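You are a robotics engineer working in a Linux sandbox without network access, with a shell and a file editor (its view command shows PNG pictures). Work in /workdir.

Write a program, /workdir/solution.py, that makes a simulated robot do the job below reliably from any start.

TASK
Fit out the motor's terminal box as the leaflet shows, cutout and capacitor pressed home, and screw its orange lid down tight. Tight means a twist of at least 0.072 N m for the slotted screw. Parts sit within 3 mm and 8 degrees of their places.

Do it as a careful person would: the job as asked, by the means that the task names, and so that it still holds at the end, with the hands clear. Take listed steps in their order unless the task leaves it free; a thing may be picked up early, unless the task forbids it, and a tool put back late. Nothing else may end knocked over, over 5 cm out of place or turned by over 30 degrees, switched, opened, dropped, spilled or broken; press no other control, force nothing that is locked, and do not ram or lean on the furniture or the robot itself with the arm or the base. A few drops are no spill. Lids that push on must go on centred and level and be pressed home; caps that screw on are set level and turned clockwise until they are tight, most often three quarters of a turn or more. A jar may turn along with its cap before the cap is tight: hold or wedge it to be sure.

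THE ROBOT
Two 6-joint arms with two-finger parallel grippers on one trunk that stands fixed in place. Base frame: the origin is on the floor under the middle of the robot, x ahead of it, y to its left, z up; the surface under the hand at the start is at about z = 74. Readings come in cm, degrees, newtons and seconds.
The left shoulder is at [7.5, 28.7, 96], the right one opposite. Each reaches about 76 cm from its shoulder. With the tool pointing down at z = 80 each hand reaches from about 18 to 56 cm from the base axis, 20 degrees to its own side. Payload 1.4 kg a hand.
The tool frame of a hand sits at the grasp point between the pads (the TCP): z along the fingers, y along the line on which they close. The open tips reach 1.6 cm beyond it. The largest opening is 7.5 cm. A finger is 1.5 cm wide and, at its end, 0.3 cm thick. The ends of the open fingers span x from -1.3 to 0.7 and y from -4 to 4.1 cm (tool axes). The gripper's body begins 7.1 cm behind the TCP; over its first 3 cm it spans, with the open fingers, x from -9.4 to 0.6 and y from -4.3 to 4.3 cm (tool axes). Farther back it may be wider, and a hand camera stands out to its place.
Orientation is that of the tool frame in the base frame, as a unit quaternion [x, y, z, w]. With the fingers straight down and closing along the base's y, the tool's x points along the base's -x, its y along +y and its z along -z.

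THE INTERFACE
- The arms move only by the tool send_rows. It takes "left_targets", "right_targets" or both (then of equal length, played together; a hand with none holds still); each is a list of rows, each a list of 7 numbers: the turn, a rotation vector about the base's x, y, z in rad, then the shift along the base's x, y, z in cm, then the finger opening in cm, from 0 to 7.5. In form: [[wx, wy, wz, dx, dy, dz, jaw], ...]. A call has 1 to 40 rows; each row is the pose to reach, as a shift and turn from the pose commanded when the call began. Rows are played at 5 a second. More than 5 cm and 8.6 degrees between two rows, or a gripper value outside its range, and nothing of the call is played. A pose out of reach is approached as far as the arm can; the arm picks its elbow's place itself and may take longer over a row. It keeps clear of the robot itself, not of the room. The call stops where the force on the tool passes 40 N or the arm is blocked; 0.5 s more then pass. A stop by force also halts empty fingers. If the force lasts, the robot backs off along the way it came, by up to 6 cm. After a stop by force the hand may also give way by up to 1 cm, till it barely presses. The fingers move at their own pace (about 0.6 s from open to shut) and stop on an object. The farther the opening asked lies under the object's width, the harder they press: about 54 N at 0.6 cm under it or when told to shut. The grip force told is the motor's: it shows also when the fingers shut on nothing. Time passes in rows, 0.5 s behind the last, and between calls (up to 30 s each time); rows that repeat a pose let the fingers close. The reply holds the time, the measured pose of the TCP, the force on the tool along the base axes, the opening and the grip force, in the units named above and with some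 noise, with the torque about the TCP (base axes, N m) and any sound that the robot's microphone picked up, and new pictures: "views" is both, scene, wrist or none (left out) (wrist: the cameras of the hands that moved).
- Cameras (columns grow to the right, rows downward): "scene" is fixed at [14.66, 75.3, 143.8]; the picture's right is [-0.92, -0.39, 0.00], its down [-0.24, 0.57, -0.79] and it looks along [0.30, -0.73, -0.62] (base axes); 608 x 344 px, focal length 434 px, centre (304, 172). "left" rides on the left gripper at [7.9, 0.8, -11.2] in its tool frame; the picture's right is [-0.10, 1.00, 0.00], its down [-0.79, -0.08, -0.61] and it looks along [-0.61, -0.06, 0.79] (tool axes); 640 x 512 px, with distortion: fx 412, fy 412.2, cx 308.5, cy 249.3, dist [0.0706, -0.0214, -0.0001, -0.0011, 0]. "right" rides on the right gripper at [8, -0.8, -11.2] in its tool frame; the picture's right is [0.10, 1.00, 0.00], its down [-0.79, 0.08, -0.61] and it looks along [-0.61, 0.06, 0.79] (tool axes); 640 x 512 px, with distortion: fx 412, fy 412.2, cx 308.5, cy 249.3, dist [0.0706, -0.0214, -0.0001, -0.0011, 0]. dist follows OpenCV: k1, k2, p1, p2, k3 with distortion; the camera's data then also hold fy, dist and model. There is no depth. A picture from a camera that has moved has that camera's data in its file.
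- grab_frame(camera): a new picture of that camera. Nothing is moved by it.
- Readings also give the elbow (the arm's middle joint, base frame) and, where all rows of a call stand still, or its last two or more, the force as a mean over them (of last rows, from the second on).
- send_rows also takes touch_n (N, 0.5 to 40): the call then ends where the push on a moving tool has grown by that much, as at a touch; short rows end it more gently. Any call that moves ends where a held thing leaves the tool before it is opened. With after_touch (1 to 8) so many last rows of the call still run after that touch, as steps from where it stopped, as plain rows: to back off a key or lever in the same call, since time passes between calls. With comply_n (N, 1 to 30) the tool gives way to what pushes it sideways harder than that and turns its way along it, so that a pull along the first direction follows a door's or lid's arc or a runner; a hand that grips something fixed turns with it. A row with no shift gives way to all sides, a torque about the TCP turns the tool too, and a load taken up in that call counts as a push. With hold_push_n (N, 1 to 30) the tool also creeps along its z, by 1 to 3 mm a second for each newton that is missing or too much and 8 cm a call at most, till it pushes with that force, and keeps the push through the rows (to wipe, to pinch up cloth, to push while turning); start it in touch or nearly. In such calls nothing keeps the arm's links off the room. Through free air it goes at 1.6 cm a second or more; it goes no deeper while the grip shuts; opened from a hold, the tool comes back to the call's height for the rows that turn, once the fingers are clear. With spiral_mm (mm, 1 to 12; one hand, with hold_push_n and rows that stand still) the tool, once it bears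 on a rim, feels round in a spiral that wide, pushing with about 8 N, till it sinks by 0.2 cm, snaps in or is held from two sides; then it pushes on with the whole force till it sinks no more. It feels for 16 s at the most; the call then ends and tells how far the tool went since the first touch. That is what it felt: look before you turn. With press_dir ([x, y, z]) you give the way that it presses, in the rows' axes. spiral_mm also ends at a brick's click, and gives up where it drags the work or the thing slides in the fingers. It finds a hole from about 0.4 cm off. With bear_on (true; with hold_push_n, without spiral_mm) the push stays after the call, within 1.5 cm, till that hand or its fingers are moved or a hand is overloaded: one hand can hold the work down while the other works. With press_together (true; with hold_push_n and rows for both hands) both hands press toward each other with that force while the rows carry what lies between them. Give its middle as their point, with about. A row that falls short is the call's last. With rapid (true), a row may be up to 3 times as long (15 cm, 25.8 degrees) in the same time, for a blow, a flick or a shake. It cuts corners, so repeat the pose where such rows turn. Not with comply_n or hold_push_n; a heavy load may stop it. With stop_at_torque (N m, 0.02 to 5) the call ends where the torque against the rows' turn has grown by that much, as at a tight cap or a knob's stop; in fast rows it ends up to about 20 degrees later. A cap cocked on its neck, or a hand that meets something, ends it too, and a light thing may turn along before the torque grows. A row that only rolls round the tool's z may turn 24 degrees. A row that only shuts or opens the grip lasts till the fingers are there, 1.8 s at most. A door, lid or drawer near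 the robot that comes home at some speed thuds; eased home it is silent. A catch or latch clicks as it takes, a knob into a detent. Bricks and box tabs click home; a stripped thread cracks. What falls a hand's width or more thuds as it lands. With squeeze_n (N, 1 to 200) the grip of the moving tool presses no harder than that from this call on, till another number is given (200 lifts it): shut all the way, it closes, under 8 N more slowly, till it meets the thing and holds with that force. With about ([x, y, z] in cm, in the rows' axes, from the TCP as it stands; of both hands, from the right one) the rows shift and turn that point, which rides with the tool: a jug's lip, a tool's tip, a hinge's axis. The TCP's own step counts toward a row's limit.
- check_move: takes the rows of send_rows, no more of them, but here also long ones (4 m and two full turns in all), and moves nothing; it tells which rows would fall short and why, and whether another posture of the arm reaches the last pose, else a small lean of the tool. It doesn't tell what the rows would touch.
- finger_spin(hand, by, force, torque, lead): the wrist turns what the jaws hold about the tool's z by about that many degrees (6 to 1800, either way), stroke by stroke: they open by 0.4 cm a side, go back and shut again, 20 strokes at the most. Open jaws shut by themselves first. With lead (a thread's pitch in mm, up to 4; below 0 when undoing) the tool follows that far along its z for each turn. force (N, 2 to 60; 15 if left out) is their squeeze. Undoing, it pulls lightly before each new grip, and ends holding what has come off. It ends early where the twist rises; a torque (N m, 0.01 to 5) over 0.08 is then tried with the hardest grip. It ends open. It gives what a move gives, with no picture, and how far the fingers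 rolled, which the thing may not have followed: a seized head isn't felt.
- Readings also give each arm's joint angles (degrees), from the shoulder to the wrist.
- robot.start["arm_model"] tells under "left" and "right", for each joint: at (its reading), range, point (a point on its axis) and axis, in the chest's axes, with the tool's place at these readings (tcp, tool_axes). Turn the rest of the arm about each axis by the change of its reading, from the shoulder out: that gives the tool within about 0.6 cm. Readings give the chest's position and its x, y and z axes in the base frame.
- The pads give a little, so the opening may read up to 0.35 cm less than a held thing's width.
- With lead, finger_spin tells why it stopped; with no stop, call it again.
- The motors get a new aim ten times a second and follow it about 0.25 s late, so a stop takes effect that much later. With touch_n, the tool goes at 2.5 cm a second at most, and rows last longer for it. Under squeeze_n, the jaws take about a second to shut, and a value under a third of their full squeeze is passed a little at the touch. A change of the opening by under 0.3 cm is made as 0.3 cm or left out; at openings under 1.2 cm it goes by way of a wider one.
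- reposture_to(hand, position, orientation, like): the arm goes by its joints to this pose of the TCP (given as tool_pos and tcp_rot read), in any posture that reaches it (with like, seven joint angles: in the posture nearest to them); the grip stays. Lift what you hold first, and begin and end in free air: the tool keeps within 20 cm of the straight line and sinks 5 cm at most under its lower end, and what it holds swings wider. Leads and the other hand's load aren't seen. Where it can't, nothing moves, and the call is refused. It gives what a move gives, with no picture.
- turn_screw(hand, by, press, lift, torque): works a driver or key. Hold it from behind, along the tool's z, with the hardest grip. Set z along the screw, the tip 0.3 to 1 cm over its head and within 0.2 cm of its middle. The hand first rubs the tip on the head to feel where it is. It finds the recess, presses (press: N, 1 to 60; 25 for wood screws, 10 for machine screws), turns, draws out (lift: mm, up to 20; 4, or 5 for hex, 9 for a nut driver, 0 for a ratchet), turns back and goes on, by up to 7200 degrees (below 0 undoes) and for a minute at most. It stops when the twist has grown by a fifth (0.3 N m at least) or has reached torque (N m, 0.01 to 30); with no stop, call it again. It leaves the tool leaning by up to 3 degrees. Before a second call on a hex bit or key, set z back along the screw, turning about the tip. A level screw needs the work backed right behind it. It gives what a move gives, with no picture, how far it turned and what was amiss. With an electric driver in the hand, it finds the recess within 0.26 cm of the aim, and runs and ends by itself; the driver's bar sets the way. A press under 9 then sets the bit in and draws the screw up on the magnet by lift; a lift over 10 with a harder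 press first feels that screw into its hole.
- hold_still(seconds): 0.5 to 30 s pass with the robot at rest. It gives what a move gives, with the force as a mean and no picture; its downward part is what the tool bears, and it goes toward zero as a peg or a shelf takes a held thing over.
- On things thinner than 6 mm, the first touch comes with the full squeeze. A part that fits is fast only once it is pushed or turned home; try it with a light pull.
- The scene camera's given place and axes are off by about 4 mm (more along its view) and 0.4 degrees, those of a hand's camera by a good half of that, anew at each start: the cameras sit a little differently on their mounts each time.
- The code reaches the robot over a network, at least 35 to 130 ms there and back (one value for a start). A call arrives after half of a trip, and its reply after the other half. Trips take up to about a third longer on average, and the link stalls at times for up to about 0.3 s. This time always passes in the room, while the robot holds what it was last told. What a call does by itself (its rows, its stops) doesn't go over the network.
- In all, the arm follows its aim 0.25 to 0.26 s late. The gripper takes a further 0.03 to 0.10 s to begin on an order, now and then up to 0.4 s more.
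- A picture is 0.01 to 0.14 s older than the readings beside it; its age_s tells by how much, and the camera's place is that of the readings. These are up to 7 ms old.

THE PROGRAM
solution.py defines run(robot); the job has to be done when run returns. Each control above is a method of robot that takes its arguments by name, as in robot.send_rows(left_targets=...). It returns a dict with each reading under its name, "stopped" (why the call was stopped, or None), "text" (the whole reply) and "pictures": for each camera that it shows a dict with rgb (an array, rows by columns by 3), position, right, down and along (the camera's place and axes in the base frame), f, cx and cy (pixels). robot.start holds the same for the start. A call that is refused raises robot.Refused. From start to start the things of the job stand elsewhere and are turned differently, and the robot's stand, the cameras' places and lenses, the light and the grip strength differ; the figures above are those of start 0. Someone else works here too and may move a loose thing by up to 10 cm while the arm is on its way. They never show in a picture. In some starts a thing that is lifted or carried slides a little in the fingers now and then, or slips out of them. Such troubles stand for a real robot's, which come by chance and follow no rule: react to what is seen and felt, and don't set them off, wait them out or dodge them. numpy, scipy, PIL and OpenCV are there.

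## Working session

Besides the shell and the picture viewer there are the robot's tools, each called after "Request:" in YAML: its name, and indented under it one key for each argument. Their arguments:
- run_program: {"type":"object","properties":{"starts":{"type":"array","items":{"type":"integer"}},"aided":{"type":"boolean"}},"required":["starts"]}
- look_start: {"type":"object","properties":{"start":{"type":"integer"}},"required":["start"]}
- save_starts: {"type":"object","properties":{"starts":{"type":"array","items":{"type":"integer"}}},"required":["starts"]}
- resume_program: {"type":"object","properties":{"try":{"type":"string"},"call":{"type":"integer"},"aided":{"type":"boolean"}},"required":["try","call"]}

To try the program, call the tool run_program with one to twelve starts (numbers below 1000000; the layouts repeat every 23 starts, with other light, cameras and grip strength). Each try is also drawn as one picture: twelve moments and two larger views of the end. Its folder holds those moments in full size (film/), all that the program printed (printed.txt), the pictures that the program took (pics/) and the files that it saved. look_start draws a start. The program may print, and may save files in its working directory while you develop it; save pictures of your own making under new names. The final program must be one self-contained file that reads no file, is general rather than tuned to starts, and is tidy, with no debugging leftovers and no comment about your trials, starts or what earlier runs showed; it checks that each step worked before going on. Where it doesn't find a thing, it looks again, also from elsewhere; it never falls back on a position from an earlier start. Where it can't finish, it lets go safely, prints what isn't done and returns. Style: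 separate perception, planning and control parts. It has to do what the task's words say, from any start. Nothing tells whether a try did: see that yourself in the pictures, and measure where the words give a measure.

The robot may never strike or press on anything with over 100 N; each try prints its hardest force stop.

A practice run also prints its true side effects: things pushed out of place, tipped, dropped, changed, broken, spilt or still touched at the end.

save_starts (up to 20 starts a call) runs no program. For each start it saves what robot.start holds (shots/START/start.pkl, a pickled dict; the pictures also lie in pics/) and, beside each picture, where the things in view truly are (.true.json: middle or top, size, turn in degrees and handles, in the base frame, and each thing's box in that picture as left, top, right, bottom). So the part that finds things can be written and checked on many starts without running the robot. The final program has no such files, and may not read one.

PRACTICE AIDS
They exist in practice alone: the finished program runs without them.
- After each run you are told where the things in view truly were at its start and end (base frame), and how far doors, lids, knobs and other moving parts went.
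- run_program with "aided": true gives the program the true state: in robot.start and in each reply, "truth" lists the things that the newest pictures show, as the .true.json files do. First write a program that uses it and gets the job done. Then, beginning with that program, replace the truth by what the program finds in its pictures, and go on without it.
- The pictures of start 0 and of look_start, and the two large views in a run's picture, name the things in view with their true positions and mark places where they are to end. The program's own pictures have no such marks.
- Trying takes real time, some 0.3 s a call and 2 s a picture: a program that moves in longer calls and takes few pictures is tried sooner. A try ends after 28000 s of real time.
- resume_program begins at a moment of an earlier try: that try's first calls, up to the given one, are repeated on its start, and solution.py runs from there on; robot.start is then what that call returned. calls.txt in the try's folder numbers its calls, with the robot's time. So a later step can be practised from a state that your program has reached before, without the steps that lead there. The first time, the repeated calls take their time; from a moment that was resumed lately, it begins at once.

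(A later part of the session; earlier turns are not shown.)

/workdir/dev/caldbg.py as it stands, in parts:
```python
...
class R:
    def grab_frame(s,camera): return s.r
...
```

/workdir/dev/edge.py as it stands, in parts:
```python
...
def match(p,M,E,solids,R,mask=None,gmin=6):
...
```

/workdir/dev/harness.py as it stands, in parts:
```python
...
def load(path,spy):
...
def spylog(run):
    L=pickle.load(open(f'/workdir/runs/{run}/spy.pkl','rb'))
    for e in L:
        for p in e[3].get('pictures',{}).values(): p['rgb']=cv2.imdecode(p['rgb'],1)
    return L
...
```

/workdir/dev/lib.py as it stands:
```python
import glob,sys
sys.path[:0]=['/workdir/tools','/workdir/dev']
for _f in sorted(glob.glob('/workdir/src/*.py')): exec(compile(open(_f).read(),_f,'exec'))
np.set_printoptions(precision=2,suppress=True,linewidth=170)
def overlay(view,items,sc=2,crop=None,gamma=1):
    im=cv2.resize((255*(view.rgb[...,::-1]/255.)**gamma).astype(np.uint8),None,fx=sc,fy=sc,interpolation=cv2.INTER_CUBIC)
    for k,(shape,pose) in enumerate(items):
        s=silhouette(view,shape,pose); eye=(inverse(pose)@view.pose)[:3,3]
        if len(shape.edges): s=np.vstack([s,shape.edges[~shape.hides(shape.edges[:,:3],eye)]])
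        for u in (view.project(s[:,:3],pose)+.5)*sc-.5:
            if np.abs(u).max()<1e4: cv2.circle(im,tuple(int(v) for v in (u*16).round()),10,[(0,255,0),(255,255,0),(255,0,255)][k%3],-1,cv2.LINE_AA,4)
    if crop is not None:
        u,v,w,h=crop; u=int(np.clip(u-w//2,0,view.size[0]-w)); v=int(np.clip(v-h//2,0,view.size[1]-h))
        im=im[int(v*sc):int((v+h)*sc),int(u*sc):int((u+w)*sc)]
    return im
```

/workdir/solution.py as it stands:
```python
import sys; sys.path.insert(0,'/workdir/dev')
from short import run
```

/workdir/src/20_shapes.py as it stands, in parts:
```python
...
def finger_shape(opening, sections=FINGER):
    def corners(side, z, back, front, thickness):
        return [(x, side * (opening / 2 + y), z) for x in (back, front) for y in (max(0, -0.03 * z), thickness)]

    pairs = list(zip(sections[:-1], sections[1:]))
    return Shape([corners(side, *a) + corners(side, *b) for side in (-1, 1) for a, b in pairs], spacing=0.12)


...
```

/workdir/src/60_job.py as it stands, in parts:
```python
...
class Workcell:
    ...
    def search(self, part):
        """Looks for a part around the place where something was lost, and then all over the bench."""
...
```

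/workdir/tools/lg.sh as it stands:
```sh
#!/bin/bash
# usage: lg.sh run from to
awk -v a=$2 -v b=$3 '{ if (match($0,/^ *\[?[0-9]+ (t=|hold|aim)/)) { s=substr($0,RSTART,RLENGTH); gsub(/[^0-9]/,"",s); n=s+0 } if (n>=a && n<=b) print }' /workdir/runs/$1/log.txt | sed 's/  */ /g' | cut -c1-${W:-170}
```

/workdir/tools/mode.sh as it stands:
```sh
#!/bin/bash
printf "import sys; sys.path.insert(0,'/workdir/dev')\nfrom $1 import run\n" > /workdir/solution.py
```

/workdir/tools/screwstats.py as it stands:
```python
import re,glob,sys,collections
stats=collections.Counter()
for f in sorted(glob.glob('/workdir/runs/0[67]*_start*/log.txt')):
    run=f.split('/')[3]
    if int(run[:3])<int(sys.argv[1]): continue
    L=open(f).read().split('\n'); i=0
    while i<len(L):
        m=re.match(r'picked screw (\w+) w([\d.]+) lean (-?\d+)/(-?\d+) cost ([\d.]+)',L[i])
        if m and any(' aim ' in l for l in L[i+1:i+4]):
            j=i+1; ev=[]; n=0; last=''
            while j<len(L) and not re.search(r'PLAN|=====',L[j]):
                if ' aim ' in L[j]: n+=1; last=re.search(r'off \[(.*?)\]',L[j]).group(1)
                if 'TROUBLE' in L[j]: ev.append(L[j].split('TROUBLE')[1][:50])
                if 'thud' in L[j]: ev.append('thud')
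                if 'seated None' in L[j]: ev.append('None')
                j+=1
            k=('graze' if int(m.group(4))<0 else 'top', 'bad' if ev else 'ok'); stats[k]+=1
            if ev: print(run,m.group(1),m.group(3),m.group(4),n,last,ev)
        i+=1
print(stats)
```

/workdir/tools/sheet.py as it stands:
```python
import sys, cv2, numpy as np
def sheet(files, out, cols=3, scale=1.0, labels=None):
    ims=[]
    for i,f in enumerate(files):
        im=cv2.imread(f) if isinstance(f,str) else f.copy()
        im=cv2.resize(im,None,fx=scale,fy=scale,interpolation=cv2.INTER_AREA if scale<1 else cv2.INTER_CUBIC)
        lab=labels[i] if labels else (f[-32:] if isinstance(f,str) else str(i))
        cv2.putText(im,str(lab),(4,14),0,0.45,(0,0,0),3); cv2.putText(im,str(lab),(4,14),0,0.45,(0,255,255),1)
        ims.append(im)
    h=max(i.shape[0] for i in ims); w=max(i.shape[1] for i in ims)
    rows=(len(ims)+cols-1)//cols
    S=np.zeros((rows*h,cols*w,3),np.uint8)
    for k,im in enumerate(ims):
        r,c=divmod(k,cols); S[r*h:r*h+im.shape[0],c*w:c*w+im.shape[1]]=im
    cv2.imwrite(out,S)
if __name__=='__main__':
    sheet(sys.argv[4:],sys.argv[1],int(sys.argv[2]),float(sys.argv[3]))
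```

```bash
cd /workdir && grep -n "^def \|^class " src/35_finding.py src/37_bench.py src/40_planning.py src/30_vision.py src/20_shapes.py | cut -c1-150; grep -n "def find_seated" -A75 src/37_bench.py
```

```text
src/35_finding.py:11:def find_mount(views):
src/35_finding.py:22:def locate_box(view, guess):
src/35_finding.py:27:def socket_whiteness(view, box):
src/35_finding.py:35:def search_box(view, most_orange=0.3):
src/35_finding.py:54:def sight_box(view):
src/35_finding.py:67:def calibrate(sightings, box):
src/35_finding.py:99:def turned_belief(rot, turn, place):
src/35_finding.py:105:def cover_score(view, shape, pose, region, reach):
src/37_bench.py:11:def hues(image):
src/37_bench.py:19:def wood_colour(views, box):
src/37_bench.py:26:def ramp(values, low, high):
src/37_bench.py:30:def convex_outline(mask, share):
src/37_bench.py:40:class Tones:
src/37_bench.py:71:def tones(view):
src/37_bench.py:75:class Clutter:
src/37_bench.py:160:class Spot:
src/37_bench.py:167:def off_bench(view, box):
src/37_bench.py:173:def find_spots(view, box):
src/37_bench.py:193:def group_spots(spots):
src/37_bench.py:206:def marks_score(view, part, pose):
src/37_bench.py:224:def part_region(view, part):
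src/37_bench.py:230:def rough_matches(view, part, poses, reach, hidden):
src/37_bench.py:238:def refine_resting(view, part, pose, hidden):
src/37_bench.py:245:class Thing:
src/37_bench.py:260:def wood_around(view, part, pose, hidden):
src/37_bench.py:267:def recognise(spots, part, box):
src/37_bench.py:286:def assign(groups, wanted, box):
src/37_bench.py:299:def stands_out(view, part, pose):
src/37_bench.py:308:def refit_resting(view, part, pose, prior, reach):
src/37_bench.py:321:def find_again(view, thing):
src/37_bench.py:330:def mask_out(view, things):
src/37_bench.py:340:def find_at_fingertips(view, thing):
src/37_bench.py:351:def bare_metal(view):
src/37_bench.py:355:def fit_screw(view, shape, start, prior, reaches, **options):
src/37_bench.py:363:def find_seated(view, part, pose, screens):
src/37_bench.py:372:def walls_in_view(view, box):
src/37_bench.py:378:def track_box(view, shape, known, prior, screens, wide):
src/37_bench.py:396:def lid_on_box(view, box):
src/37_bench.py:408:def head_height(view, hole, screens):
src/37_bench.py:416:def fit_held_screw(view, grip, along_sight, screens):
src/37_bench.py:426:def fit_held(view, part, grip, screens=()):
src/40_planning.py:12:class Obstacle:
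src/40_planning.py:26:def bounds(pose, points):
src/40_planning.py:31:def part_obstacles(part, pose):
src/40_planning.py:37:def motor_obstacles(box, slack):
src/40_planning.py:55:def ball_grid(xs, ys, z, radius):
src/40_planning.py:59:def hand_balls(name, opening):
src/40_planning.py:73:def carried_balls(part, grip):
src/40_planning.py:79:def place_balls(arm, postures, balls):
src/40_planning.py:89:def arm_obstacles(arm, posture, opening):
src/40_planning.py:100:class Space:
src/40_planning.py:159:def resampled(path, step):
src/40_planning.py:166:def between(a, b):
src/40_planning.py:170:class Route:
src/40_planning.py:222:def way_out(space, posture, balls, later):
src/40_planning.py:233:def plan_path(space, start, goal, balls, rng):
src/40_planning.py:247:def all_grasps(part):
src/40_planning.py:262:def lean_of(tools):
src/40_planning.py:266:def lean_cost(tools):
src/40_planning.py:273:class Station:
src/40_planning.py:305:def on_bench(part, pose):
src/40_planning.py:309:def bench_stops(part, rests, space, clutter, box, count=4):
src/40_planning.py:335:class Move:
src/40_planning.py:349:def plan_moves(part, source, goals, stops, spaces, bias=0.0):
src/40_planning.py:401:def cheapest_ways(kind, ways, rng):
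src/40_planning.py:412:class Pinches:
src/40_planning.py:456:def plan_fetch(thing, stops, spaces, rng):
src/40_planning.py:473:class Rakes:
src/40_planning.py:512:def grip_chance(thing, place, spaces):
src/40_planning.py:518:def plan_rake(thing, spaces, clutter, rng):
src/40_planning.py:544:def plan_topple(thing, spaces, clutter, rng):
src/40_planning.py:553:def easiest_stop(stops, space, grip, width):
src/40_planning.py:560:def any_way_up(stop, part, grip, width):
src/40_planning.py:567:def viewpoints(space, target, distances, rng, steepest, judge=None, count=5000, keep=300):
src/40_planning.py:588:def spread_out(postures, cost, count, used=()):
src/40_planning.py:597:def tour(postures, start):
src/40_planning.py:604:def in_sight(view, camera, points, box):
src/40_planning.py:616:def plan_sweep(spaces, lenses, views, points, box, rng, times=2, most=16):
src/40_planning.py:637:def fingertips(tilt):
src/40_planning.py:646:def plan_press(spaces, top, newtons, opening, yaws):
src/40_planning.py:662:def plan_strokes(spaces, hole):
src/40_planning.py:677:class Doubt:
src/30_vision.py:8:class View:
src/30_vision.py:68:def fill_hull(mask, pixels):
src/30_vision.py:73:def grown(mask, pixels):
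src/30_vision.py:81:def sample(image, pixels):
src/30_vision.py:86:def silhouette(view, shape, pose):
src/30_vision.py:111:def pixels_and_normals(view, samples, pose):
src/30_vision.py:117:def find_edges(image, pixels, normals, reach):
src/30_vision.py:137:class Fit:
src/30_vision.py:144:def belief(turn, place):
src/30_vision.py:149:def visible_edges(view, shape, pose, inner, screens):
src/30_vision.py:163:def fit_shape(view, shape, pose, prior, reaches, region=None, covered=None, anchor=None, screens=()):
src/30_vision.py:195:def redness(view):
src/30_vision.py:201:def moved_in_picture(view, pose, pixels):
src/30_vision.py:209:def edge_maps(view):
src/30_vision.py:219:def best_shift(view, shape, pose, reach, screens=()):
src/20_shapes.py:8:def cuboid(x0, x1, y0, y1, z0, z1):
src/20_shapes.py:12:def rod(axis, centre, *sections, sides=24):
src/20_shapes.py:19:def line(a, b, spacing=0.35):
src/20_shapes.py:27:def outline(corners, spacing=0.35):
src/20_shapes.py:31:def rectangle(x, y, z, half_x, half_y, spacing=0.35):
src/20_shapes.py:36:def cuboid_edges(half_x, half_y, z0, z1, spacing=0.2):
src/20_shapes.py:41:def circle(x, y, z, radius, count=10):
src/20_shapes.py:47:class Shape:
src/20_shapes.py:81:def label_edges(spacing):
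src/20_shapes.py:85:def box_shape():
src/20_shapes.py:113:def motor_shape():
src/20_shapes.py:134:def finger_shape(opening, sections=FINGER):
src/20_shapes.py:142:def lowest_point(tool, opening):
src/20_shapes.py:147:def brick(half_x, half_y, half_z, radius):
src/20_shapes.py:155:def block_shape():
src/20_shapes.py:161:def cutout_shape():
src/20_shapes.py:167:def grommet_shape():
src/20_shapes.py:174:def capacitor_shape():
src/20_shapes.py:182:def lid_shape():
src/20_shapes.py:192:def screw_shape():
363:def find_seated(view, part, pose, screens):
364-    """The pose of a part that should be at a pose, if the picture shows it there or close by; else None."""
365-    fitter = fit_screw if part is SCREW else fit_shape
366-    starts = [pose, best_shift(view, part.shape, pose, 0.8, screens)]
367-    fits = [fitter(view, part.shape, s, belief(4, 0.3), (5, 3, 2, 2), anchor=pose, screens=screens) for s in starts]
368-    fit = max(fits, key=lambda f: f.share)
369-    return fit.pose if fit.share > 0.55 else None
370-
371-
372-def walls_in_view(view, box):
373-    """The long wall and the end wall that a picture shows well. At a glancing angle their edges merge."""
374-    eye = (inverse(box) @ view.pose)[:3, 3]
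375-    return np.sign(eye[:2]) * (np.abs(eye[:2]) - (BOX_X, BOX_Y) > 0.3 * eye[2])
376-
377-
378-def track_box(view, shape, known, prior, screens, wide):
379-    """The fit of the open or closed box near a known pose. Long edges can hold a fit that is off along them, so
380-    it is also tried from beside; a poor one, or a wide search, from farther off and turned."""
381-
382-    def best_from(starts):
383-        return max((fit_shape(view, shape, s, prior, (7, 5, 3, 2, 2), screens=screens) for s in starts), key=lambda f: f.share)
384-
385-    fit = best_from([known, best_shift(view, shape, known, 1.2, screens)])
386-    if fit.share < 0.88:
387-        beside = best_from(fit.pose @ shift(*step * way) for step in (-0.7, -0.35, 0.35, 0.7) for way in (X, Y))
388-        fit = beside if beside.share > fit.share + 0.03 else fit
389-    if fit.share < (0.8 if wide else 0.7):
390-        turns, reach = (np.arange(-30, 31, 3), 11) if wide else (np.arange(-7.5, 8, 2.5), 2)
391-        pushed = best_from(best_shift(view, shape, known @ frame(rz(turn)), reach, screens) for turn in turns)
392-        fit = pushed if pushed.share > max(fit.share + 0.12, 0.66) and pushed.count > 60 else fit
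393-    return fit
394-
395-
396-def lid_on_box(view, box):
397-    """The lid's pose in the box's frame, from a picture that shows a wall under it; None if it shows none."""
398-    starts = [best_shift(view, LID.shape, box @ frame(tilt), 1.2) for tilt in (np.eye(3), rx(3), rx(-3), ry(3), ry(-3))]
399-    lid = max((fit_shape(view, LID.shape, s, belief(3, 0.7), (8, 5, 3, 2, 2)) for s in starts), key=lambda f: f.share)
400-    under, screens = frame(box[:3, :3], lid.pose[:3, 3]), [(LID.shape, lid.pose)]
401-    starts = [under, best_shift(view, WALLS, under, 0.8, screens)]
402-    fits = [fit_shape(view, WALLS, s, belief(0.6, (0.15, 0.4, 0.3)), (5, 3, 2, 2), anchor=under, screens=screens) for s in starts]
403-    walls = max(fits, key=lambda f: f.share)
404-    clear = min(lid.share, walls.share) > 0.78 and walls.information[4, 4] > 0.03**-2
405-    return inverse(walls.pose) @ lid.pose if clear else None
406-
407-
408-def head_height(view, hole, screens):
409-    """How high a screw's head stands over its hole; None if the picture shows none."""
410-    prior = belief(0.3, (0.05, 0.05, 0.2))
411-    fits = [fit_screw(view, HEAD, hole @ shift(z=z), prior, (4, 3, 2, 2), screens=screens) for z in (0.0, 0.2, 0.4, 0.6)]
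412-    fit = max(fits, key=lambda f: f.share)
413-    return (inverse(hole) @ fit.pose)[2, 3] if fit.share > 0.7 else None
414-
415-
416-def fit_held_screw(view, grip, along_sight, screens):
417-    """A screw is too small for its distance or its lean to be measured: it is only moved across the line of sight."""
418-    prior = turned_belief(along_sight.T @ grip[:3, :3], (0.5, 0.03, 0.5), (0.15, 0.04, 0.01))
419-    starts = [view.tool @ shift(*along_sight @ (x, 0, 0)) @ grip for x in (0, -0.25, 0.25, -0.5, 0.5, -0.75, 0.75)]
420-    starts += [fit_shape(view, SCREW.shape, s, prior, (5, 3, 2), bare_metal(view), screens=screens).pose for s in starts[:3]]
421-    fits = [fit_screw(view, SCREW.shape, start, prior, (3, 2, 2), screens=screens) for start in starts]
422-    most, known = max(fit.count for fit in fits) + 1, starts[0][:3, 3]
423-    return max(fits, key=lambda fit: fit.share + 0.4 * fit.count / most - 0.4 * np.linalg.norm(fit.pose[:3, 3] - known))
424-
425-
426-def fit_held(view, part, grip, screens=()):
427-    """The fit of a part in the fingers. Where it no longer matches the known grip, it has slid or turned. Its size
428-    in the picture tells how far away it is."""
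429-    along_sight = ry(heading((grip - inverse(view.tool) @ view.pose)[[2, 0], 3]))
430-    if part is SCREW:
431-        return fit_held_screw(view, grip, along_sight, screens)
432-    prior = turned_belief(along_sight.T @ grip[:3, :3], 0.5, (0.15, 0.04, 0.15))
433-    fits = [fit_shape(view, part.shape, view.tool @ grip, prior, (4, 3, 2, 2), screens=screens)]
434-    if fits[0].share < 0.8:
435-        prior = turned_belief(along_sight.T @ grip[:3, :3], (1.5, 8, 1.5), (0.3, 0.04, 0.3))
436-        slides = [along_sight @ (x, 0, z) for x in (-0.4, 0, 0.4) for z in ((0, 0.4, 0.8) if part is LID else (0,))]
437-        slides += [-drop * view.tool[2, :3] * (1, 0, 1) for drop in (0.5, 1.0, 1.5, 2.0) if drop < part.radius / 2]
438-        turned = [frame(ry(turn)) @ shift(z=-1) @ grip for turn in ((-30, -15, 15, 30) if part is LID else (-15, 15))]
```

```bash
cd /workdir && python tools/screwstats.py 68 | tail -1; cd dev; cat > t35.py <<'E'
from harness import *
import sys
for run in sys.argv[1:]:
    L=spylog(run); seen={}
    print('==',run)
    last=None
    for e in L:
        tr=[x for x in e if isinstance(x,list) and x and isinstance(x[0],dict)]
        if e is L[5]: print([type(x) for x in e], list(e[3].keys()) if isinstance(e[3],dict) else '', list(e[4].keys()) if isinstance(e[4],dict) else '')
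        break
E
grep -n "class Spy" -A45 harness.py; sed -n 273,400p ../src/40_planning.py
```

```text
Counter({('top', 'ok'): 115, ('graze', 'ok'): 25, ('top', 'bad'): 5, ('graze', 'bad'): 4})
3:class Spy:
4-    """wraps the robot: counts calls, logs replies, keeps the truth"""
5-    cap=6000
6-    def __init__(s,robot,n=0):
7-        s.r=robot; s.start=robot.start; s.n=n; s.log=[]; s.Refused=robot.Refused; s.truth=robot.start.get('truth'); s.t=robot.start.get('time',0); s.last=robot.start; s.tag=''; s.all={}
8-    def __getattr__(s,k):
9-        f=getattr(s.r,k)
10-        def call(**kw):
11-            if s.t>Spy.cap: raise TimeoutError(f'cap at {s.t}')
12-            r=f(**kw); s.n+=1
13-            if r.get('pictures') and 'truth' in r: s.truth=r['truth']; s.all.update({(t['name'],tuple(np.round(t['centre']))):t for t in s.truth})
14-            s.t=r.get('time',s.t); s.last=r
15-            extra=note(r)
16-            if extra and k!='grab_frame': print(f'  [{s.n} t={s.t}] {extra[:260]}')
17-            q={a:b for a,b in r.items() if a not in ('pictures','truth')}
18-            s.log.append((s.n,k,kw,q,s.tag))
19-            return r
20-        return call
21-    def save(s): pickle.dump(s.log,open('spy.pkl','wb'))
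22-    def true(s,name): return [t for t in s.truth or [] if name in t['name']]
23-def note(r):
24-    return ' | '.join(l for l in r['text'].split('\n') if l.strip() and not any(l.startswith(p) for p in ('time:','left_','right_','chest','stops so far','left joints','right joints')))
25-BYNAME={p.name:p for p in PARTS}
26-class P(pickle.Pickler):
27-    def persistent_id(s,o): return 'robot' if isinstance(o,Spy) else o.name if isinstance(o,Part) else None
28-def dump(obj,spy,name):
29-    with open(f'{name}.ck','wb') as f: P(f).dump((spy.n,obj))
30-    print(f'CHECKPOINT {name} call {spy.n} t={spy.t}')
31-def load(path,spy):
32-    class U(pickle.Unpickler):
33-        def persistent_load(s,i): return spy if i=='robot' else BYNAME[i]
34-    n,obj=U(open(path,'rb')).load()
35-    if spy: spy.n=n
36-    for k,v in dict(lid_slip=0.0,astray=False,impostors=[]).items(): obj.__dict__.setdefault(k,v)
37-    cl=getattr(obj,'clutter',None)
38-    if cl is not None and 'known' in cl.__dict__: cl.explained={MOTOR: cl.__dict__.pop('known')}
39-    return obj
40-def spylog(run):
41-    L=pickle.load(open(f'/workdir/runs/{run}/spy.pkl','rb'))
42-    for e in L:
43-        for p in e[3].get('pictures',{}).values(): p['rgb']=cv2.imdecode(p['rgb'],1)
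44-    return L
45-def save_overlay(name,view,items,centre=None,size=200,sc=3):
46-    crop=None if centre is None else (*view.project(np.array([centre]))[0],size,size)
47-    cv2.imwrite(f'{name}.jpg',overlay(view,items,sc if crop else 1,crop,.65))
48-def true_box(spy):
class Station:
    """A pose at which a part is taken or left, with the jaws' spare opening, the height to come from, how near
    the fingertips may come to things, the tool's lean beyond which the part is hard to keep hold of, and the
    station at which the part comes to rest once it is let go."""

    def __init__(self, pose, spare, rise, touch=0.1, steepest=90):
        self.pose, self.spare, self.rise, self.touch, self.steepest = pose, spare, rise, touch, steepest
        self.settles = self

    def rough_costs(self, space, grasps):
        tools = self.pose @ grasps.tool
        cost = lean_cost(tools) + 0.8 * np.maximum(lean_of(tools) - self.steepest, 0)
        open_ = np.flatnonzero(np.isfinite(cost))
        cost[open_] += space.strain(space.arm.solve(tools[open_]))
        if DECK.distance(self.pose[None, :3, 3])[0] < 16:
            cameras = (shift(z=self.rise) @ tools @ CAMERA_MOUNT[space.name])[:, :3, 3]
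            for share in np.linspace(0.2, 0.9, 8):
                cost[DECK.distance(cameras + share * (self.pose[:3, 3] - cameras)) < 0.6] = np.inf
        return cost

    def costs(self, space, grasps, wanted):
        """The cost of each wanted grasp here, with the straight way up from it."""
        cost = np.where(wanted, self.rough_costs(space, grasps), np.inf)
        for width in np.unique(grasps.width):
            opening = min(width + self.spare, FULL_OPENING)
            for height, weight in ((0, 1.0), (self.rise, 0.3), (self.rise / 3, 0.0)):
                open_ = np.flatnonzero(np.isfinite(cost) & (grasps.width == width))
                more = space.work_cost(shift(z=height) @ self.pose @ grasps.tool[open_], opening, self.touch)
                cost[open_] += np.where(np.isfinite(more), weight * np.minimum(more, 99), np.inf)
        return cost


def on_bench(part, pose):
    return Station(pose, BENCH_SPARE, BENCH_RISE, -0.05 if part is SCREW else 0.15)


def bench_stops(part, rests, space, clutter, box, count=4):
    """Stations at free places of the bench, in every direction that fits: some that are easy to reach for each
    arm, and some for both. A part that has to be turned over may also be let go while it still leans."""
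    steps, core = np.arange(-38, 39), min(part.radius, part.high[0] + 1.0)
    places = np.array([(x, y, 0) for x in steps for y in steps]) + (*box[:2, 3], TABLE_Z + 0.5)
    places = places[clutter.bare_around(places, max(int(core), 4))]
    room = space.distance(places, 20) - core
    left, right = (np.abs(np.linalg.norm((places - base)[:, :2], axis=1) - 36) for base in ARM_BASE.values())
    merit = np.where(room > 1.0, 3 * np.sqrt(room.clip(0, 10)), -np.inf) - 0.8 * np.maximum(9 - clutter.inland(places), 0)
    ways = [(rest, twin) for rest in rests for twin in ((0, 180) if part.yaw_range(rest) > 180 and rest else (0,))]
    poses, body = [], carried_balls(part, np.eye(4))[:, :3]
    for effort in [np.maximum(left, right), left, right] * count:
        if np.isfinite(merit).any():
            place = places[np.argmax(merit - 0.3 * effort)]
            merit[np.linalg.norm(places - place, axis=1) < 6] = -np.inf
            poses += [part.resting(rest, place, yaw) @ frame(rz(twin)) for yaw in range(0, 360, 30) for rest, twin in ways]
    stops = [on_bench(part, pose) for pose in poses if space.distance(apply(pose, body), 3).min() > 1.3]
    turned_over = any(0 < rest < len(FLAT_RESTS) for rest in rests)
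    for flat, tip in zip(stops * turned_over, itertools.cycle((ry(13), rx(13), ry(-13), rx(-13), ry(13)))):
        tipped = flat.pose @ frame(tip)
        if np.abs(flat.pose[2, :3]).max() > 0.99:
            stops.append(on_bench(part, shift(z=TABLE_Z - apply(tipped, part.shape.points)[:, 2].min()) @ tipped))
            stops[-1].settles = flat
    return stops


class Move:
    """One pick and place: by which hand, with which grasp, and whereto. The jaws come with the tool at a pose in
    the part's frame; if that is askew, they turn the part as they shut and it ends with another grip. A move with
    a stroke doesn't grip at all, but rakes the part along the bench."""

    def __init__(self, hand, tool, width, target, final, cost):
        self.hand, self.tool, self.width, self.target, self.final, self.cost = hand, tool, width, target, final, cost
        self.grip, self.opening, self.askew, self.sink = inverse(tool), min(width + BENCH_SPARE, FULL_OPENING), False, 0.0
        self.stroke = None

    def doubtful(self):
        return self.askew and self.cost > 8


def plan_moves(part, source, goals, stops, spaces, bias=0.0):
    """The cheapest chain of moves from a station to one of the goals, by way of stops on the bench if needed."""
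    grasps = all_grasps(part)
    own = np.tile(grasps.cost + 4.0, len(spaces))
    everything = np.ones(len(own), bool)

    def exact(station, wanted):
        return np.concatenate([station.costs(s, grasps, w) for s, w in zip(spaces, np.split(wanted, len(spaces)))])

    def move(column, target, final, cost):
        hand, index = divmod(column, len(grasps.cost))
        return Move(spaces[hand].name, grasps.tool[index], grasps.width[index], target, final, cost)

    take = exact(source, everything) + own + bias
    at_goals = np.array([exact(goal, everything) for goal in goals])
    leave = 2 * at_goals.min(0)
    if not (np.isfinite(take).any() and np.isfinite(leave).any()):
        return None
    column = int(np.argmin(take + leave))
    best = [move(column, goals[at_goals[:, column].argmin()], True, (take + leave)[column])]
    if best[0].cost < take.min() + leave.min() + 4.0:
        return best
    stops = stops()
    table = np.array([np.concatenate([s.rough_costs(space, grasps) for space in spaces]) for s in stops])
    checked, settled = np.zeros(len(stops), bool), np.array([stops.index(stop.settles) for stop in stops], int)
    for most in (2, 3, 4):
        while len(stops):
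            held, rested = [take], []
            for _ in range(most - 1):
                rested.append((held[-1] + table).min(1))
                held.append((rested[-1][:, None] + table[settled]).min(0) + own)
            column = int(np.argmin(held[-1] + leave))
            cost = (held[-1] + leave)[column]
            if not cost < best[0].cost:
                break
            moves, used = [move(column, goals[at_goals[:, column].argmin()], True, cost)], []
            for before, at_stop in zip(held[-2::-1], rested[::-1]):
                used.append(int(np.argmin(at_stop + table[settled, column])))
                column = int(np.argmin(before + table[used[-1]]))
                moves.insert(0, move(column, stops[used[-1]], False, cost))
            used += list(settled[used])
            if checked[used].all():
                best = moves
                break
            for row in set(used):
                if not checked[row]:
                    table[row], checked[row] = exact(stops[row], np.isfinite(table[row])), True
        if np.isfinite(best[0].cost):
            return best
    return None
```

```bash
cd /workdir/dev && sed -n 134,200p ../src/20_shapes.py; grep -n "^FINGER\|^LID_\|^HOOD\|^SHANK\|^HEAD\|^BOX_\|^TIP_Z\|^HOLES" -A1 ../src/10_geometry.py ../src/20_shapes.py | head -50; cat > t35.py <<'E'
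from harness import *
import re,glob
for f in sorted(glob.glob('/workdir/runs/07*_start*/log.txt')):
    run=f.split('/')[3]
    try: SP={e[0]:e for e in pickle.load(open(f'/workdir/runs/{run}/spy.pkl','rb'))}
    except Exception: continue
    L=open(f).read().split('\n')
    for i,l in enumerate(L):
        m=re.match(r'picked screw (\w+) w([\d.]+) lean (-?\d+)/(-?\d+) cost ([\d.]+)',l)
        if not(m and any(' aim ' in x for x in L[i+1:i+4])): continue
        j=i+1; ev=[]; last=None
        while j<len(L) and not re.search(r'PLAN|=====',L[j]):
            if ' aim ' in L[j]: last=L[j]
            if 'TROUBLE' in L[j]: ev.append(L[j].split('TROUBLE')[1][:30])
            if 'thud' in L[j]: ev.append('thud')
            if 'seated None' in L[j]: ev.append('None')
            j+=1
        n=int(last.split()[0]); h=m.group(1)
        if n+3 not in SP: continue
        r=[SP[k][3] for k in (n-1,n+1,n+2,n+3)]
        if SP[n+2][2].get('squeeze_n') is None: continue
        off=np.array(re.search(r'off \[(.*?)\]',last).group(1).split(),float); g=np.array(re.search(r'part [\d.]+ \[(.*?)\]',last).group(1).split(),float)
        ln=np.radians(int(m.group(4)))
        # height of finger corners over head underside
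        pts=finger_shape(0.77).points; up=np.array([np.sin(ln),0,-np.cos(ln)])
        low=((pts-np.array([g[0],0,g[1]]))@up).min()
        P=[np.array(x[h+'_tool_pos']) for x in r]; R=Rotation.from_quat(r[0][h+'_tcp_rot']).as_matrix()
        t=re.search(r'\((.*)\)$',last)
        print(run[:3],run[9:],m.group(4),'z',off[2],f'gap {off[2]+low:.2f}','ease',(P[1]-P[0]).round(2),'open',((P[2]-P[1])).round(2),f'{(P[2]-P[1])@R[:,1]:.2f} {(P[3]-P[1])@R[:,1]:.2f}',r[2][h+'_opening'],t and t.group(1).split(',')[2:4],ev[:2])
E
python t35.py | sed 's/  */ /g' > ../tmp/rel.txt; wc -l ../tmp/rel.txt; awk '{print}' ../tmp/rel.txt | grep -v "\[\]$"; echo; sort -k7 -n ../tmp/rel.txt | head -30
```

```text
def finger_shape(opening, sections=FINGER):
    def corners(side, z, back, front, thickness):
        return [(x, side * (opening / 2 + y), z) for x in (back, front) for y in (max(0, -0.03 * z), thickness)]

    pairs = list(zip(sections[:-1], sections[1:]))
    return Shape([corners(side, *a) + corners(side, *b) for side in (-1, 1) for a, b in pairs], spacing=0.12)


def lowest_point(tool, opening):
    """The height of the fingertips' lowest corner."""
    return apply(tool, finger_shape(opening).points)[:, 2].min() - HEEL * max(tool[2, 0], 0)


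def brick(half_x, half_y, half_z, radius):
    """A cuboid with rounded edges, and the lines along the middles of these."""
    fan = unit(np.array([step for step in np.ndindex(2, 2, 2) if any(step)], float))
    corner = np.array([half_x, half_y, half_z]) - radius + radius * fan
    x, y, z = corner[-1] + 0.13 * radius
    return np.vstack([corner * signs for signs in cuboid(-1, 1, -1, 1, -1, 1)]), cuboid_edges(x, y, -z, z, 0.13)


def block_shape():
    body, edges = brick(0.81, 1.907, 0.75, 0.03)
    holes = [circle(0, y, 0.75, 0.24, 8) for y in (-0.8, 0.8)]
    return Shape([body], [edges] + holes + [circle(0, y, 0.815, 0.275, 8) for y in (-1.5, 0, 1.5)], 0.12)


def cutout_shape():
    pins = [rod(2, (0, y, 0), (-1.25, 0.11), (-1.21, 0.145), (-0.65, 0.145), sides=12) for y in (-0.5, 0.5)]
    body, edges = brick(0.775, 0.993, 0.65, 0.07)
    return Shape([body] + pins, [edges], 0.1)


def grommet_shape():
    flanges = [cuboid(-1.05, 1.05, s * 0.2, s * 0.7, -0.94, 0.94) for s in (-1, 1)]
    core = [cuboid(-0.71, 0.71, -0.2, 0.2, -0.64, 0.94), rod(1, (0, 0, 0.15), (-0.8, 0.5), (0.8, 0.5))]
    half = np.array([(1.05, -0.7), (1.05, -0.2), (0.71, -0.2), (0.71, 0.2), (1.05, 0.2), (1.05, 0.7)])
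    return Shape(flanges + core, [outline(np.c_[np.vstack([half, -half]), np.full(12, 0.94)], 0.1)], 0.1)


def capacitor_shape():
    body = rod(1, (0, 0, 0), (-2.91, 1.28), (-2.65, 1.53), (2.66, 1.53), (2.91, 1.31), sides=48)
    return Shape([body], [circle(0, 0, -2.92, 1.245, 48)[:, [0, 2, 1, 3, 5, 4]]], 0.12)


LID_PLATE, LID_TOP, LID_LIP, HOOD_X, HOOD_Y = 0.4, 3.06, 0.4, 2.86, 4.575


def lid_shape():
    hood = np.maximum(brick(HOOD_X, HOOD_Y, LID_TOP, 0.45)[0], (-9, -9, 0))
    edges = [circle(x, y, LID_PLATE, 0.283, 16) for x, y, _ in HOLES]
    edges += [line((-2.4, y, LID_PLATE), (2.4, y, LID_PLATE)) for y in (-HOOD_Y, HOOD_Y)]
    return Shape([cuboid(-5.215, 5.215, -6.415, 6.415, 0, LID_PLATE), hood], edges, 0.3)


HEAD_RADIUS, HEAD_HEIGHT, SHANK_RADIUS, SHANK_LENGTH = 0.4, 0.33, 0.24, 1.46


def screw_shape():
    head = rod(2, (0, 0, 0), (0, HEAD_RADIUS), (HEAD_HEIGHT - 0.05, HEAD_RADIUS), (HEAD_HEIGHT, HEAD_RADIUS - 0.05))
    shank = rod(2, (0, 0, 0), (-SHANK_LENGTH, 0.19), (0.07 - SHANK_LENGTH, SHANK_RADIUS), (0, SHANK_RADIUS))
    return Shape([head, shank], [], 0.07)


HEAD = Shape(screw_shape().solids[:1], [], 0.06)
../src/20_shapes.py:72:BOX_X, BOX_Y, BOX_WALL, BOX_HEIGHT, BOX_FLOOR = 5.2, 6.4, 0.3, 2.5, -2.2
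../src/20_shapes.py-73-RIM_Z = TABLE_Z + 14.6
../src/20_shapes.py:74:HOLES = np.array([(4.3 * i, 5.5 * j, 0.0) for i, j in CORNERS])
../src/20_shapes.py-75-NOTCH_HALF, NOTCH_DEPTH = 0.75, 1.6
--
../src/20_shapes.py:124:FINGER = np.array([(1.5, -0.52, 0.57, 0.25), (0.1, -1.85, 0.6, 0.49), (-1.3, -3.06, 0.6, 0.75), (-5.0, -5.7, 0.6, 2.3)])
../src/20_shapes.py:125:FINGER_ROOT = np.array([FINGER[-1], (-7.1, -9.2, 0.7, 2.7)])
../src/20_shapes.py:126:TIP_Z, FULL_OPENING = FINGER[0, 0], 7.5
../src/20_shapes.py-127-HEEL = 0.45  # how far a fingertip's solid back corner stands out from the one that is seen
--
../src/20_shapes.py:179:LID_PLATE, LID_TOP, LID_LIP, HOOD_X, HOOD_Y = 0.4, 3.06, 0.4, 2.86, 4.575
../src/20_shapes.py-180-
--
../src/20_shapes.py:189:HEAD_RADIUS, HEAD_HEIGHT, SHANK_RADIUS, SHANK_LENGTH = 0.4, 0.33, 0.24, 1.46
../src/20_shapes.py-190-
--
../src/20_shapes.py:198:HEAD = Shape(screw_shape().solids[:1], [], 0.06)
146 ../tmp/rel.txt
070 80 -40 z 0.61 gap 0.08 ease [-0.04 -0.05 0.02] open [-0.04 0. 0.04] -0.03 -0.11 1.55 [' 0.5', ' 2'] ['None', 'None']
074 111 40 z 1.15 gap 0.69 ease [ 0.01 -0.01 0.05] open [ 0. -0.02 -0.02] 0.02 0.04 1.56 [' 0.9', ' 2'] ['None', 'None']
075 135 40 z 0.73 gap 0.21 ease [0.02 0.03 0.09] open [-0.01 -0.11 -0.01] 0.09 0.01 1.57 [' 0.6', ' 4'] ['thud', 'None']
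077 141 -40 z 0.71 gap -0.02 ease [0.01 0.17 0. ] open [ 0.03 -0.13 0.06] -0.07 -0.19 1.57 [' 0.4', ' 0'] ['thud']
077 152 45 z 0.77 gap 0.18 ease [ 0. -0.04 0.08] open [-0.04 -0.17 0.14] 0.01 0.08 1.65 [' 0.6', ' 3'] [' stopped in row 3 (right hand)', 'None']
077 152 45 z 1.07 gap 0.60 ease [-0.05 -0.03 0.06] open [ 0. -0.02 -0.01] 0.00 0.02 1.56 [' 0.3', ' 72'] ['None', 'None']

074 96 -40 z 0.85 gap -0.18 ease [ 0. -0.04 0.07] open [ 0.01 0. -0.01] 0.01 0.13 1.56 [' 0.4', ' 0'] []
074 99 -40 z 0.69 gap -0.03 ease [-0.01 -0.02 0.05] open [0.05 0.04 0.02] 0.06 0.03 1.56 [' 0.4', ' 0'] []
077 141 -40 z 0.71 gap -0.02 ease [0.01 0.17 0. ] open [ 0.03 -0.13 0.06] -0.07 -0.19 1.57 [' 0.4', ' 0'] ['thud']
076 150 40 z 0.6 gap -0.01 ease [ 0.01 -0.04 0.04] open [0. 0.03 0.01] -0.03 0.00 1.56 None []
077 141 -40 z 0.61 gap -0.01 ease [-0.01 -0.03 0.04] open [ 0. 0.01 -0.01] 0.01 -0.04 1.57 [' 0.4', ' 0'] []
076 150 -40 z 0.76 gap 0.01 ease [0.02 0.04 0.04] open [0.32 0.03 0.07] 0.31 0.31 1.56 None []
076 158 -40 z 0.65 gap 0.01 ease [0. 0.04 0.02] open [ 0. -0.06 0.01] -0.04 -0.18 1.56 None []
074 92 -40 z 0.59 gap 0.05 ease [0. 0.06 0.07] open [ 0.16 -0.02 0.02] 0.15 0.24 1.56 [' 0.4', ' 0'] []
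075 130 -40 z 0.58 gap 0.05 ease [-0.06 -0.09 0.05] open [ 0.19 -0.03 0.15] 0.17 0.26 1.57 [' 0.4', ' 0'] []
070 82 -40 z 0.44 gap 0.07 ease [-0.02 -0.05 0.04] open [0.06 0.06 0.03] 0.08 0.05 1.55 [' 0.4', ' 0'] []
077 157 -45 z 0.59 gap 0.07 ease [-0.02 0. 0.01] open [ 0.04 -0.04 -0.01] -0.05 -0.08 1.55 [' 0.4', ' 0'] []
070 74 -40 z 0.64 gap 0.08 ease [ 0.01 -0.02 0.02] open [0.1 0.02 0.05] -0.08 0.15 1.55 [' 0.4', ' 0'] []
070 80 -40 z 0.61 gap 0.08 ease [-0.04 -0.05 0.02] open [-0.04 0. 0.04] -0.03 -0.11 1.55 [' 0.5', ' 2'] ['None', 'None']
077 144 -40 z 0.75 gap 0.08 ease [-0.02 -0.04 0.05] open [0.06 0.05 0.02] 0.08 -0.06 1.55 [' 0.4', ' 0'] []
077 157 -40 z 0.55 gap 0.08 ease [ 0. -0.03 0.04] open [ 0.04 -0.02 0.02] 0.02 -0.19 1.55 [' 0.4', ' 0'] []
074 92 40 z 0.65 gap 0.11 ease [ 0.05 -0.13 0.06] open [ 0.01 0. -0.04] 0.01 -0.03 1.56 [' 0.6', ' 1'] []
074 98 -40 z 0.68 gap 0.11 ease [0.03 0.08 0.02] open [-0.01 -0.07 0.04] -0.05 0.02 1.6 [' 0.4', ' 0'] []
077 157 -45 z 0.68 gap 0.11 ease [ 0. -0.02 0.04] open [0.02 0. 0. ] 0.01 -0.07 1.55 [' 0.5', ' 2'] []
074 93 -40 z 0.75 gap 0.12 ease [-0.08 -0.08 0.03] open [0.06 0.01 0.02] 0.05 -0.02 1.55 [' 0.4', ' 0'] []
070 87 -40 z 0.66 gap 0.13 ease [-0.01 0.05 0.07] open [ 0.06 -0.13 0. ] -0.01 0.16 1.55 [' 0.4', ' 0'] []
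074 111 -45 z 0.56 gap 0.13 ease [ 0.05 -0.03 0. ] open [0.12 0. 0.04] -0.09 -0.21 1.56 [' 0.4', ' 0'] []
074 99 40 z 0.67 gap 0.13 ease [ 0. -0.09 0.06] open [ 0. -0.01 -0.01] 0.01 -0.05 1.56 [' 0.4', ' 0'] []
070 75 40 z 0.53 gap 0.14 ease [ 0.02 -0.03 0.02] open [0.05 0. 0.09] 0.05 -0.00 1.57 [' 0.4', ' 0'] []
077 138 -40 z 0.73 gap 0.14 ease [ 0. -0.03 0.05] open [ 0.02 -0.02 0. ] 0.01 -0.03 1.56 [' 0.4', ' 0'] []
074 95 -40 z 0.67 gap 0.15 ease [0. 0. 0.05] open [ 0.14 -0.04 -0.01] 0.12 -0.08 1.56 [' 0.4', ' 0'] []
074 97 -40 z 0.69 gap 0.15 ease [-0.02 0.02 0.06] open [ 0.03 -0.09 -0.01] -0.07 0.14 1.55 [' 0.4', ' 0'] []
075 133 -40 z 0.82 gap 0.15 ease [-0.05 0.04 0.04] open [ 0.01 0. -0.01] 0.01 0.09 1.55 [' 0.4', ' 0'] []
070 75 40 z 0.76 gap 0.16 ease [-0.03 0.08 0.08] open [-0.04 -0.01 0. ] -0.01 0.01 1.57 [' 0.6', ' 0'] []
074 96 40 z 0.76 gap 0.16 ease [ 0.01 -0.02 0.07] open [-0.01 -0.01 0. ] 0.00 0.24 1.56 [' 0.5', ' 2'] []
076 150 40 z 0.68 gap 0.16 ease [-0.01 0.02 0.05] open [ 0.01 0. -0.03] -0.00 0.05 1.56 None []
```

```bash
cd /workdir && grep -o "\[' [0-9.]*', ' [0-9]*'\] \[.*" tmp/rel.txt | sort | uniq -c; W=200 tools/lg.sh 075_start135 300 560 | grep -n -B16 -A12 thud | cut -c1-200
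```

```text
      1 [' 0.3', ' 72'] ['None', 'None']
      1 [' 0.4', ' 0'] ['thud']
    102 [' 0.4', ' 0'] []
      1 [' 0.4', ' 5'] []
      1 [' 0.4', ' 9'] []
      7 [' 0.5', ' 1'] []
      1 [' 0.5', ' 2'] ['None', 'None']
      2 [' 0.5', ' 2'] []
      5 [' 0.5', ' 3'] []
      1 [' 0.5', ' 4'] []
      1 [' 0.6', ' 0'] []
      4 [' 0.6', ' 1'] []
      2 [' 0.6', ' 2'] []
      1 [' 0.6', ' 3'] [' stopped in row 3 (right hand)', 'None']
      2 [' 0.6', ' 3'] []
      1 [' 0.6', ' 4'] ['thud', 'None']
      1 [' 0.6', ' 4'] []
      1 [' 0.7', ' 3'] []
      1 [' 0.8', ' 1'] []
      1 [' 0.8', ' 3'] []
      1 [' 0.9', ' 2'] ['None', 'None']
33-[406 t=786] TROUBLE the fingers did not close on the screw as they should
34-Trying again: the fingers did not close on the screw as they should.
35-[415 t=804] LOST screw [ 51.1 -15.58] ([54.7, -16.3, 74.3], 80, -80.0)
36-[417 t=809] PLAN screw [38.07 -4.61] rest 0 score 0.81 left final lean -39 cost 9.3 true ([38.6, -5.2, 74.3], 80, -112.0)
37- again [ 0.11 -0.28 -0.33 -0.02]
38- tips [-0.25 0.26 1.62]
39- tips [ 0.11 -0.01 1.32]
40-picked screw left w0.88 lean -39/40 cost 9.3 [ 0.04 -0. 1.38] [ 0.12 -0.01 1.37] 0.77
41- grip change [ 0. -0. 0.] [ 0.07 -0.01 -0.01] goal
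42- 435 aim [-0.08 0.01 0.09] off [-0.18 -0.04 3.16] site 0.97 part 0.98 [0.21 1.42] (-4.5, -5.5, 3.1, 5, -76.0)
43- 437 aim [-0.08 0.01 0.09] off [-0.11 -0.09 2.31] site 0.98 part 0.93 [0.2 1.42] (-4.4, -5.6, 2.1, 5, -75.0)
44- 439 aim [-0.08 0.01 0.09] off [-0.69 -0.61 1.96] site 0.97 part 0.95 [0.21 1.42] (-5.0, -6.1, 1.8, 5, -76.0)
45- 441 aim [-0.08 0.01 0.09] off [-0.17 -0.42 1.44] site 0.97 part 0.93 [0.21 1.42] (-4.5, -5.9, 1.3, 4, -76.0)
46- 443 aim [ 0.01 0. -0.01] off [-0.12 -0.11 2.06] site 0.97 part 0.90 [0.2 1.42] (-4.4, -5.6, 2.0, 5, -76.0)
47- 445 aim [ 0.01 0. -0.01] off [0.05 0. 0.86] site 0.94 part 1.00 [0.2 1.42] (-4.3, -5.5, 0.7, 4, -75.0)
48- 447 aim [ 0.01 0. -0.01] off [ 0.13 -0.03 0.73] site 0.96 part 1.00 [0.2 1.42] (-4.2, -5.5, 0.6, 4, -76.0)
49: [449 t=875.6] heard: thud
50-[452 t=878] seated None []
51-[455 t=882] seated None []
52-[457 t=885] seated None []
```

```bash
cd /workdir && cat > dev/exp.py <<'E'
import json, numpy as np, cv2
def run(robot):
    cfg=json.load(open('/workdir/tmp/exp.json')); h=cfg['hand']; k=[0]
    def show(tag,r):
        p=robot.grab_frame(camera=h); k[0]+=1
        print(tag,r[h+'_tool_pos'],r[h+'_force'],r[h+'_opening'],r[h+'_gripper_force'],r.get('stopped'),'THUD' if 'thud' in r['text'] else '',[(t['name'][-5:],t['centre'],t['tilt']) for t in p.get('truth',[]) if ('slotted' in t['name'] or 'lid' in t['name'])])
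    show('start',robot.start)
    for tag,rows,opt in cfg['acts']:
        show(tag,robot.send_rows(**{h+'_targets':rows},**opt))
E
tools/mode.sh exp; cat > tmp/exp.json <<'E'
{"hand":"right","acts":[["open",[[0,0,0,0,0,0,1.58]],{"squeeze_n":200}],["rest",[[0,0,0,0,0,0,1.58]],{}]]}
E
sed -n 478,484p runs/077_start152/calls.txt | cut -c1-250
```

```text
478 852.4 s grab_frame
479 854.9 s send_rows
480 854.9 s grab_frame
481 856.7 s send_rows
482 857.7 s send_rows
483 858.7 s send_rows
484 859.5 s reposture_to
```

Request:
resume_program:
  try: "077_start152"
  call: 481
  aided: true

```text
start 152: the program ran to its end; ended at 859 s after 5 calls; force stops 0; side effects: none; picture: runs/078_start152/film.png
truly, at the start (base frame, cm): terminal block middle [39.1, -17.1, 74.7], turned -164.0 degrees; cable grommet middle [49.1, -1.3, 74.9], turned 93.0 degrees; hooded box lid middle [32.3, -64.1, 75.7], turned 88.0 degrees; thermal cutout middle [32.2, -11.6, 74.9], turned -178.0 degrees; run capacitor middle [58.9, -9.7, 75.5], turned -83.0 degrees; slotted screw middle [44.0, -11.1, 74.4], turned 70.0 degrees; slotted screw middle [47.1, -42.2, 74.4], turned 73.0 degrees; slotted screw middle [33.1, -24.1, 74.4], turned -21.0 degrees; slotted screw middle [30.4, -21.4, 74.3], turned 102.0 degrees; open pump motor middle [42.1, -29.3, 81.3], turned -135.0 degrees; cross screwdriver middle [15.7, -65.9, 84.8], turned -152.0 degrees; blue wound pole middle [8.6, -58.1, 76.8], turned -45.0 degrees; yellow wound pole middle [-1.3, -58.1, 76.8], turned -45.0 degrees; yellow wound pole middle [3.6, -63.0, 76.8], turned -45.0 degrees
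truly, at the end (base frame, cm): cable grommet middle [38.3, -33.0, 87.6], turned 45.0 degrees; hooded box lid middle [42.8, -28.6, 89.9], turned -135.0 degrees; run capacitor middle [43.3, -29.2, 88.2], turned -135.0 degrees; slotted screw middle [35.8, -29.5, 89.0], turned -67.0 degrees; slotted screw middle [41.8, -35.7, 89.3], turned -119.0 degrees; open pump motor middle [42.1, -29.3, 81.3], turned -135.0 degrees; leaflet middle [65.8, -49.8, 87.3], turned -117.0 degrees; flat screwdriver middle [65.9, -18.9, 85.3], turned -131.0 degrees; cross screwdriver middle [15.7, -65.9, 84.8], turned -152.0 degrees; blue wound pole middle [8.6, -58.1, 76.8], turned -45.0 degrees; blue wound pole middle [3.6, -53.1, 76.8], turned -45.0 degrees
start [41.73, -36.62, 90.94] [1.4, -1.8, 0.1] 0.77 55.1 None  [('x lid', [42.8, -28.6, 89.9], 0), ('screw', [35.8, -29.5, 89.0], 0), ('screw', [42.0, -35.5, 89.2], 3)]
open [41.73, -36.6, 90.93] [-0.2, -0.2, 0.6] 1.56 0.1 None  [('x lid', [42.8, -28.6, 89.9], 0), ('screw', [35.8, -29.5, 89.0], 0), ('screw', [41.8, -35.7, 89.3], 23)]
rest [41.73, -36.6, 90.93] [-0.3, -1.1, -0.1] 1.56 0.1 None  [('x lid', [42.8, -28.6, 89.9], 0), ('screw', [35.8, -29.5, 89.0], 0), ('screw', [41.8, -35.7, 89.3], 23)]
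```

```bash
cd /workdir; ls runs/078_start152/pics | head; python tools/sheet.py tmp/a.png 2 1.0 $(ls runs/078_start152/pics/*right.png | head -2)
```

```text
532_right.json
532_right.png
534_right.json
534_right.png
536_right.json
536_right.png
```

View /workdir/tmp/a.png

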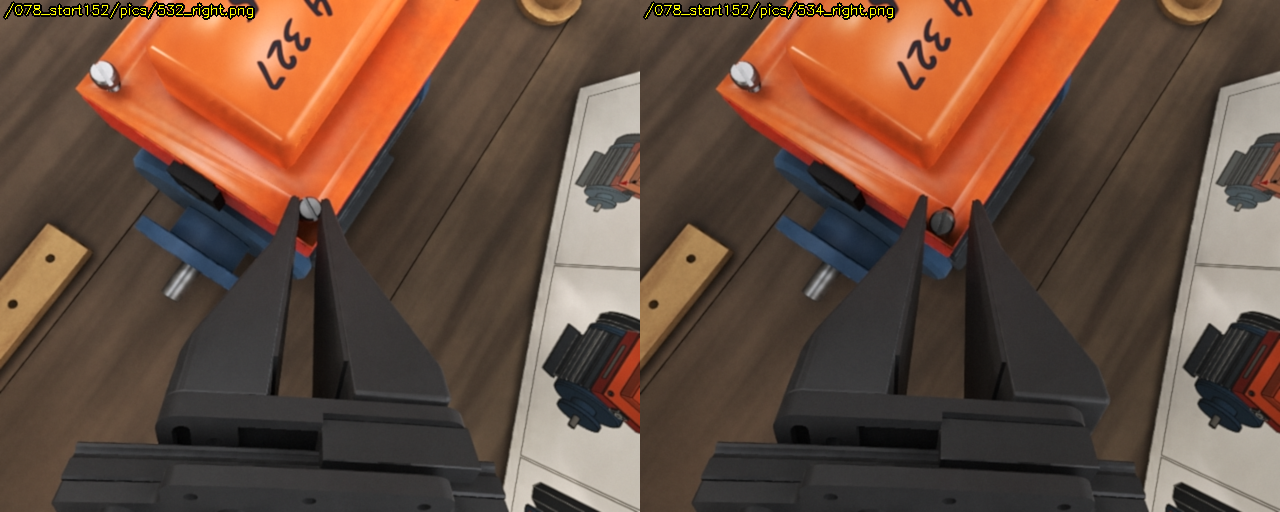

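```bash
cd /workdir && cat > tmp/exp.json <<'E'
{"hand":"right","acts":[["soft",[[0,0,0,0,0,0,0]],{"squeeze_n":3}],["rest",[[0,0,0,0,0,0,0],[0,0,0,0,0,0,0]],{}],["down",[[0,0,0,0,0,-0.3,0],[0,0,0,0,0,-0.3,0]],{}],["up",[[0,0,0,0,0,0.3,0]],{}],["open",[[0,0,0,0,0,0,1.58]],{"squeeze_n":200}],["rest",[[0,0,0,0,0,0,1.58]],{}]]}
E
```

```text
(no output)
```

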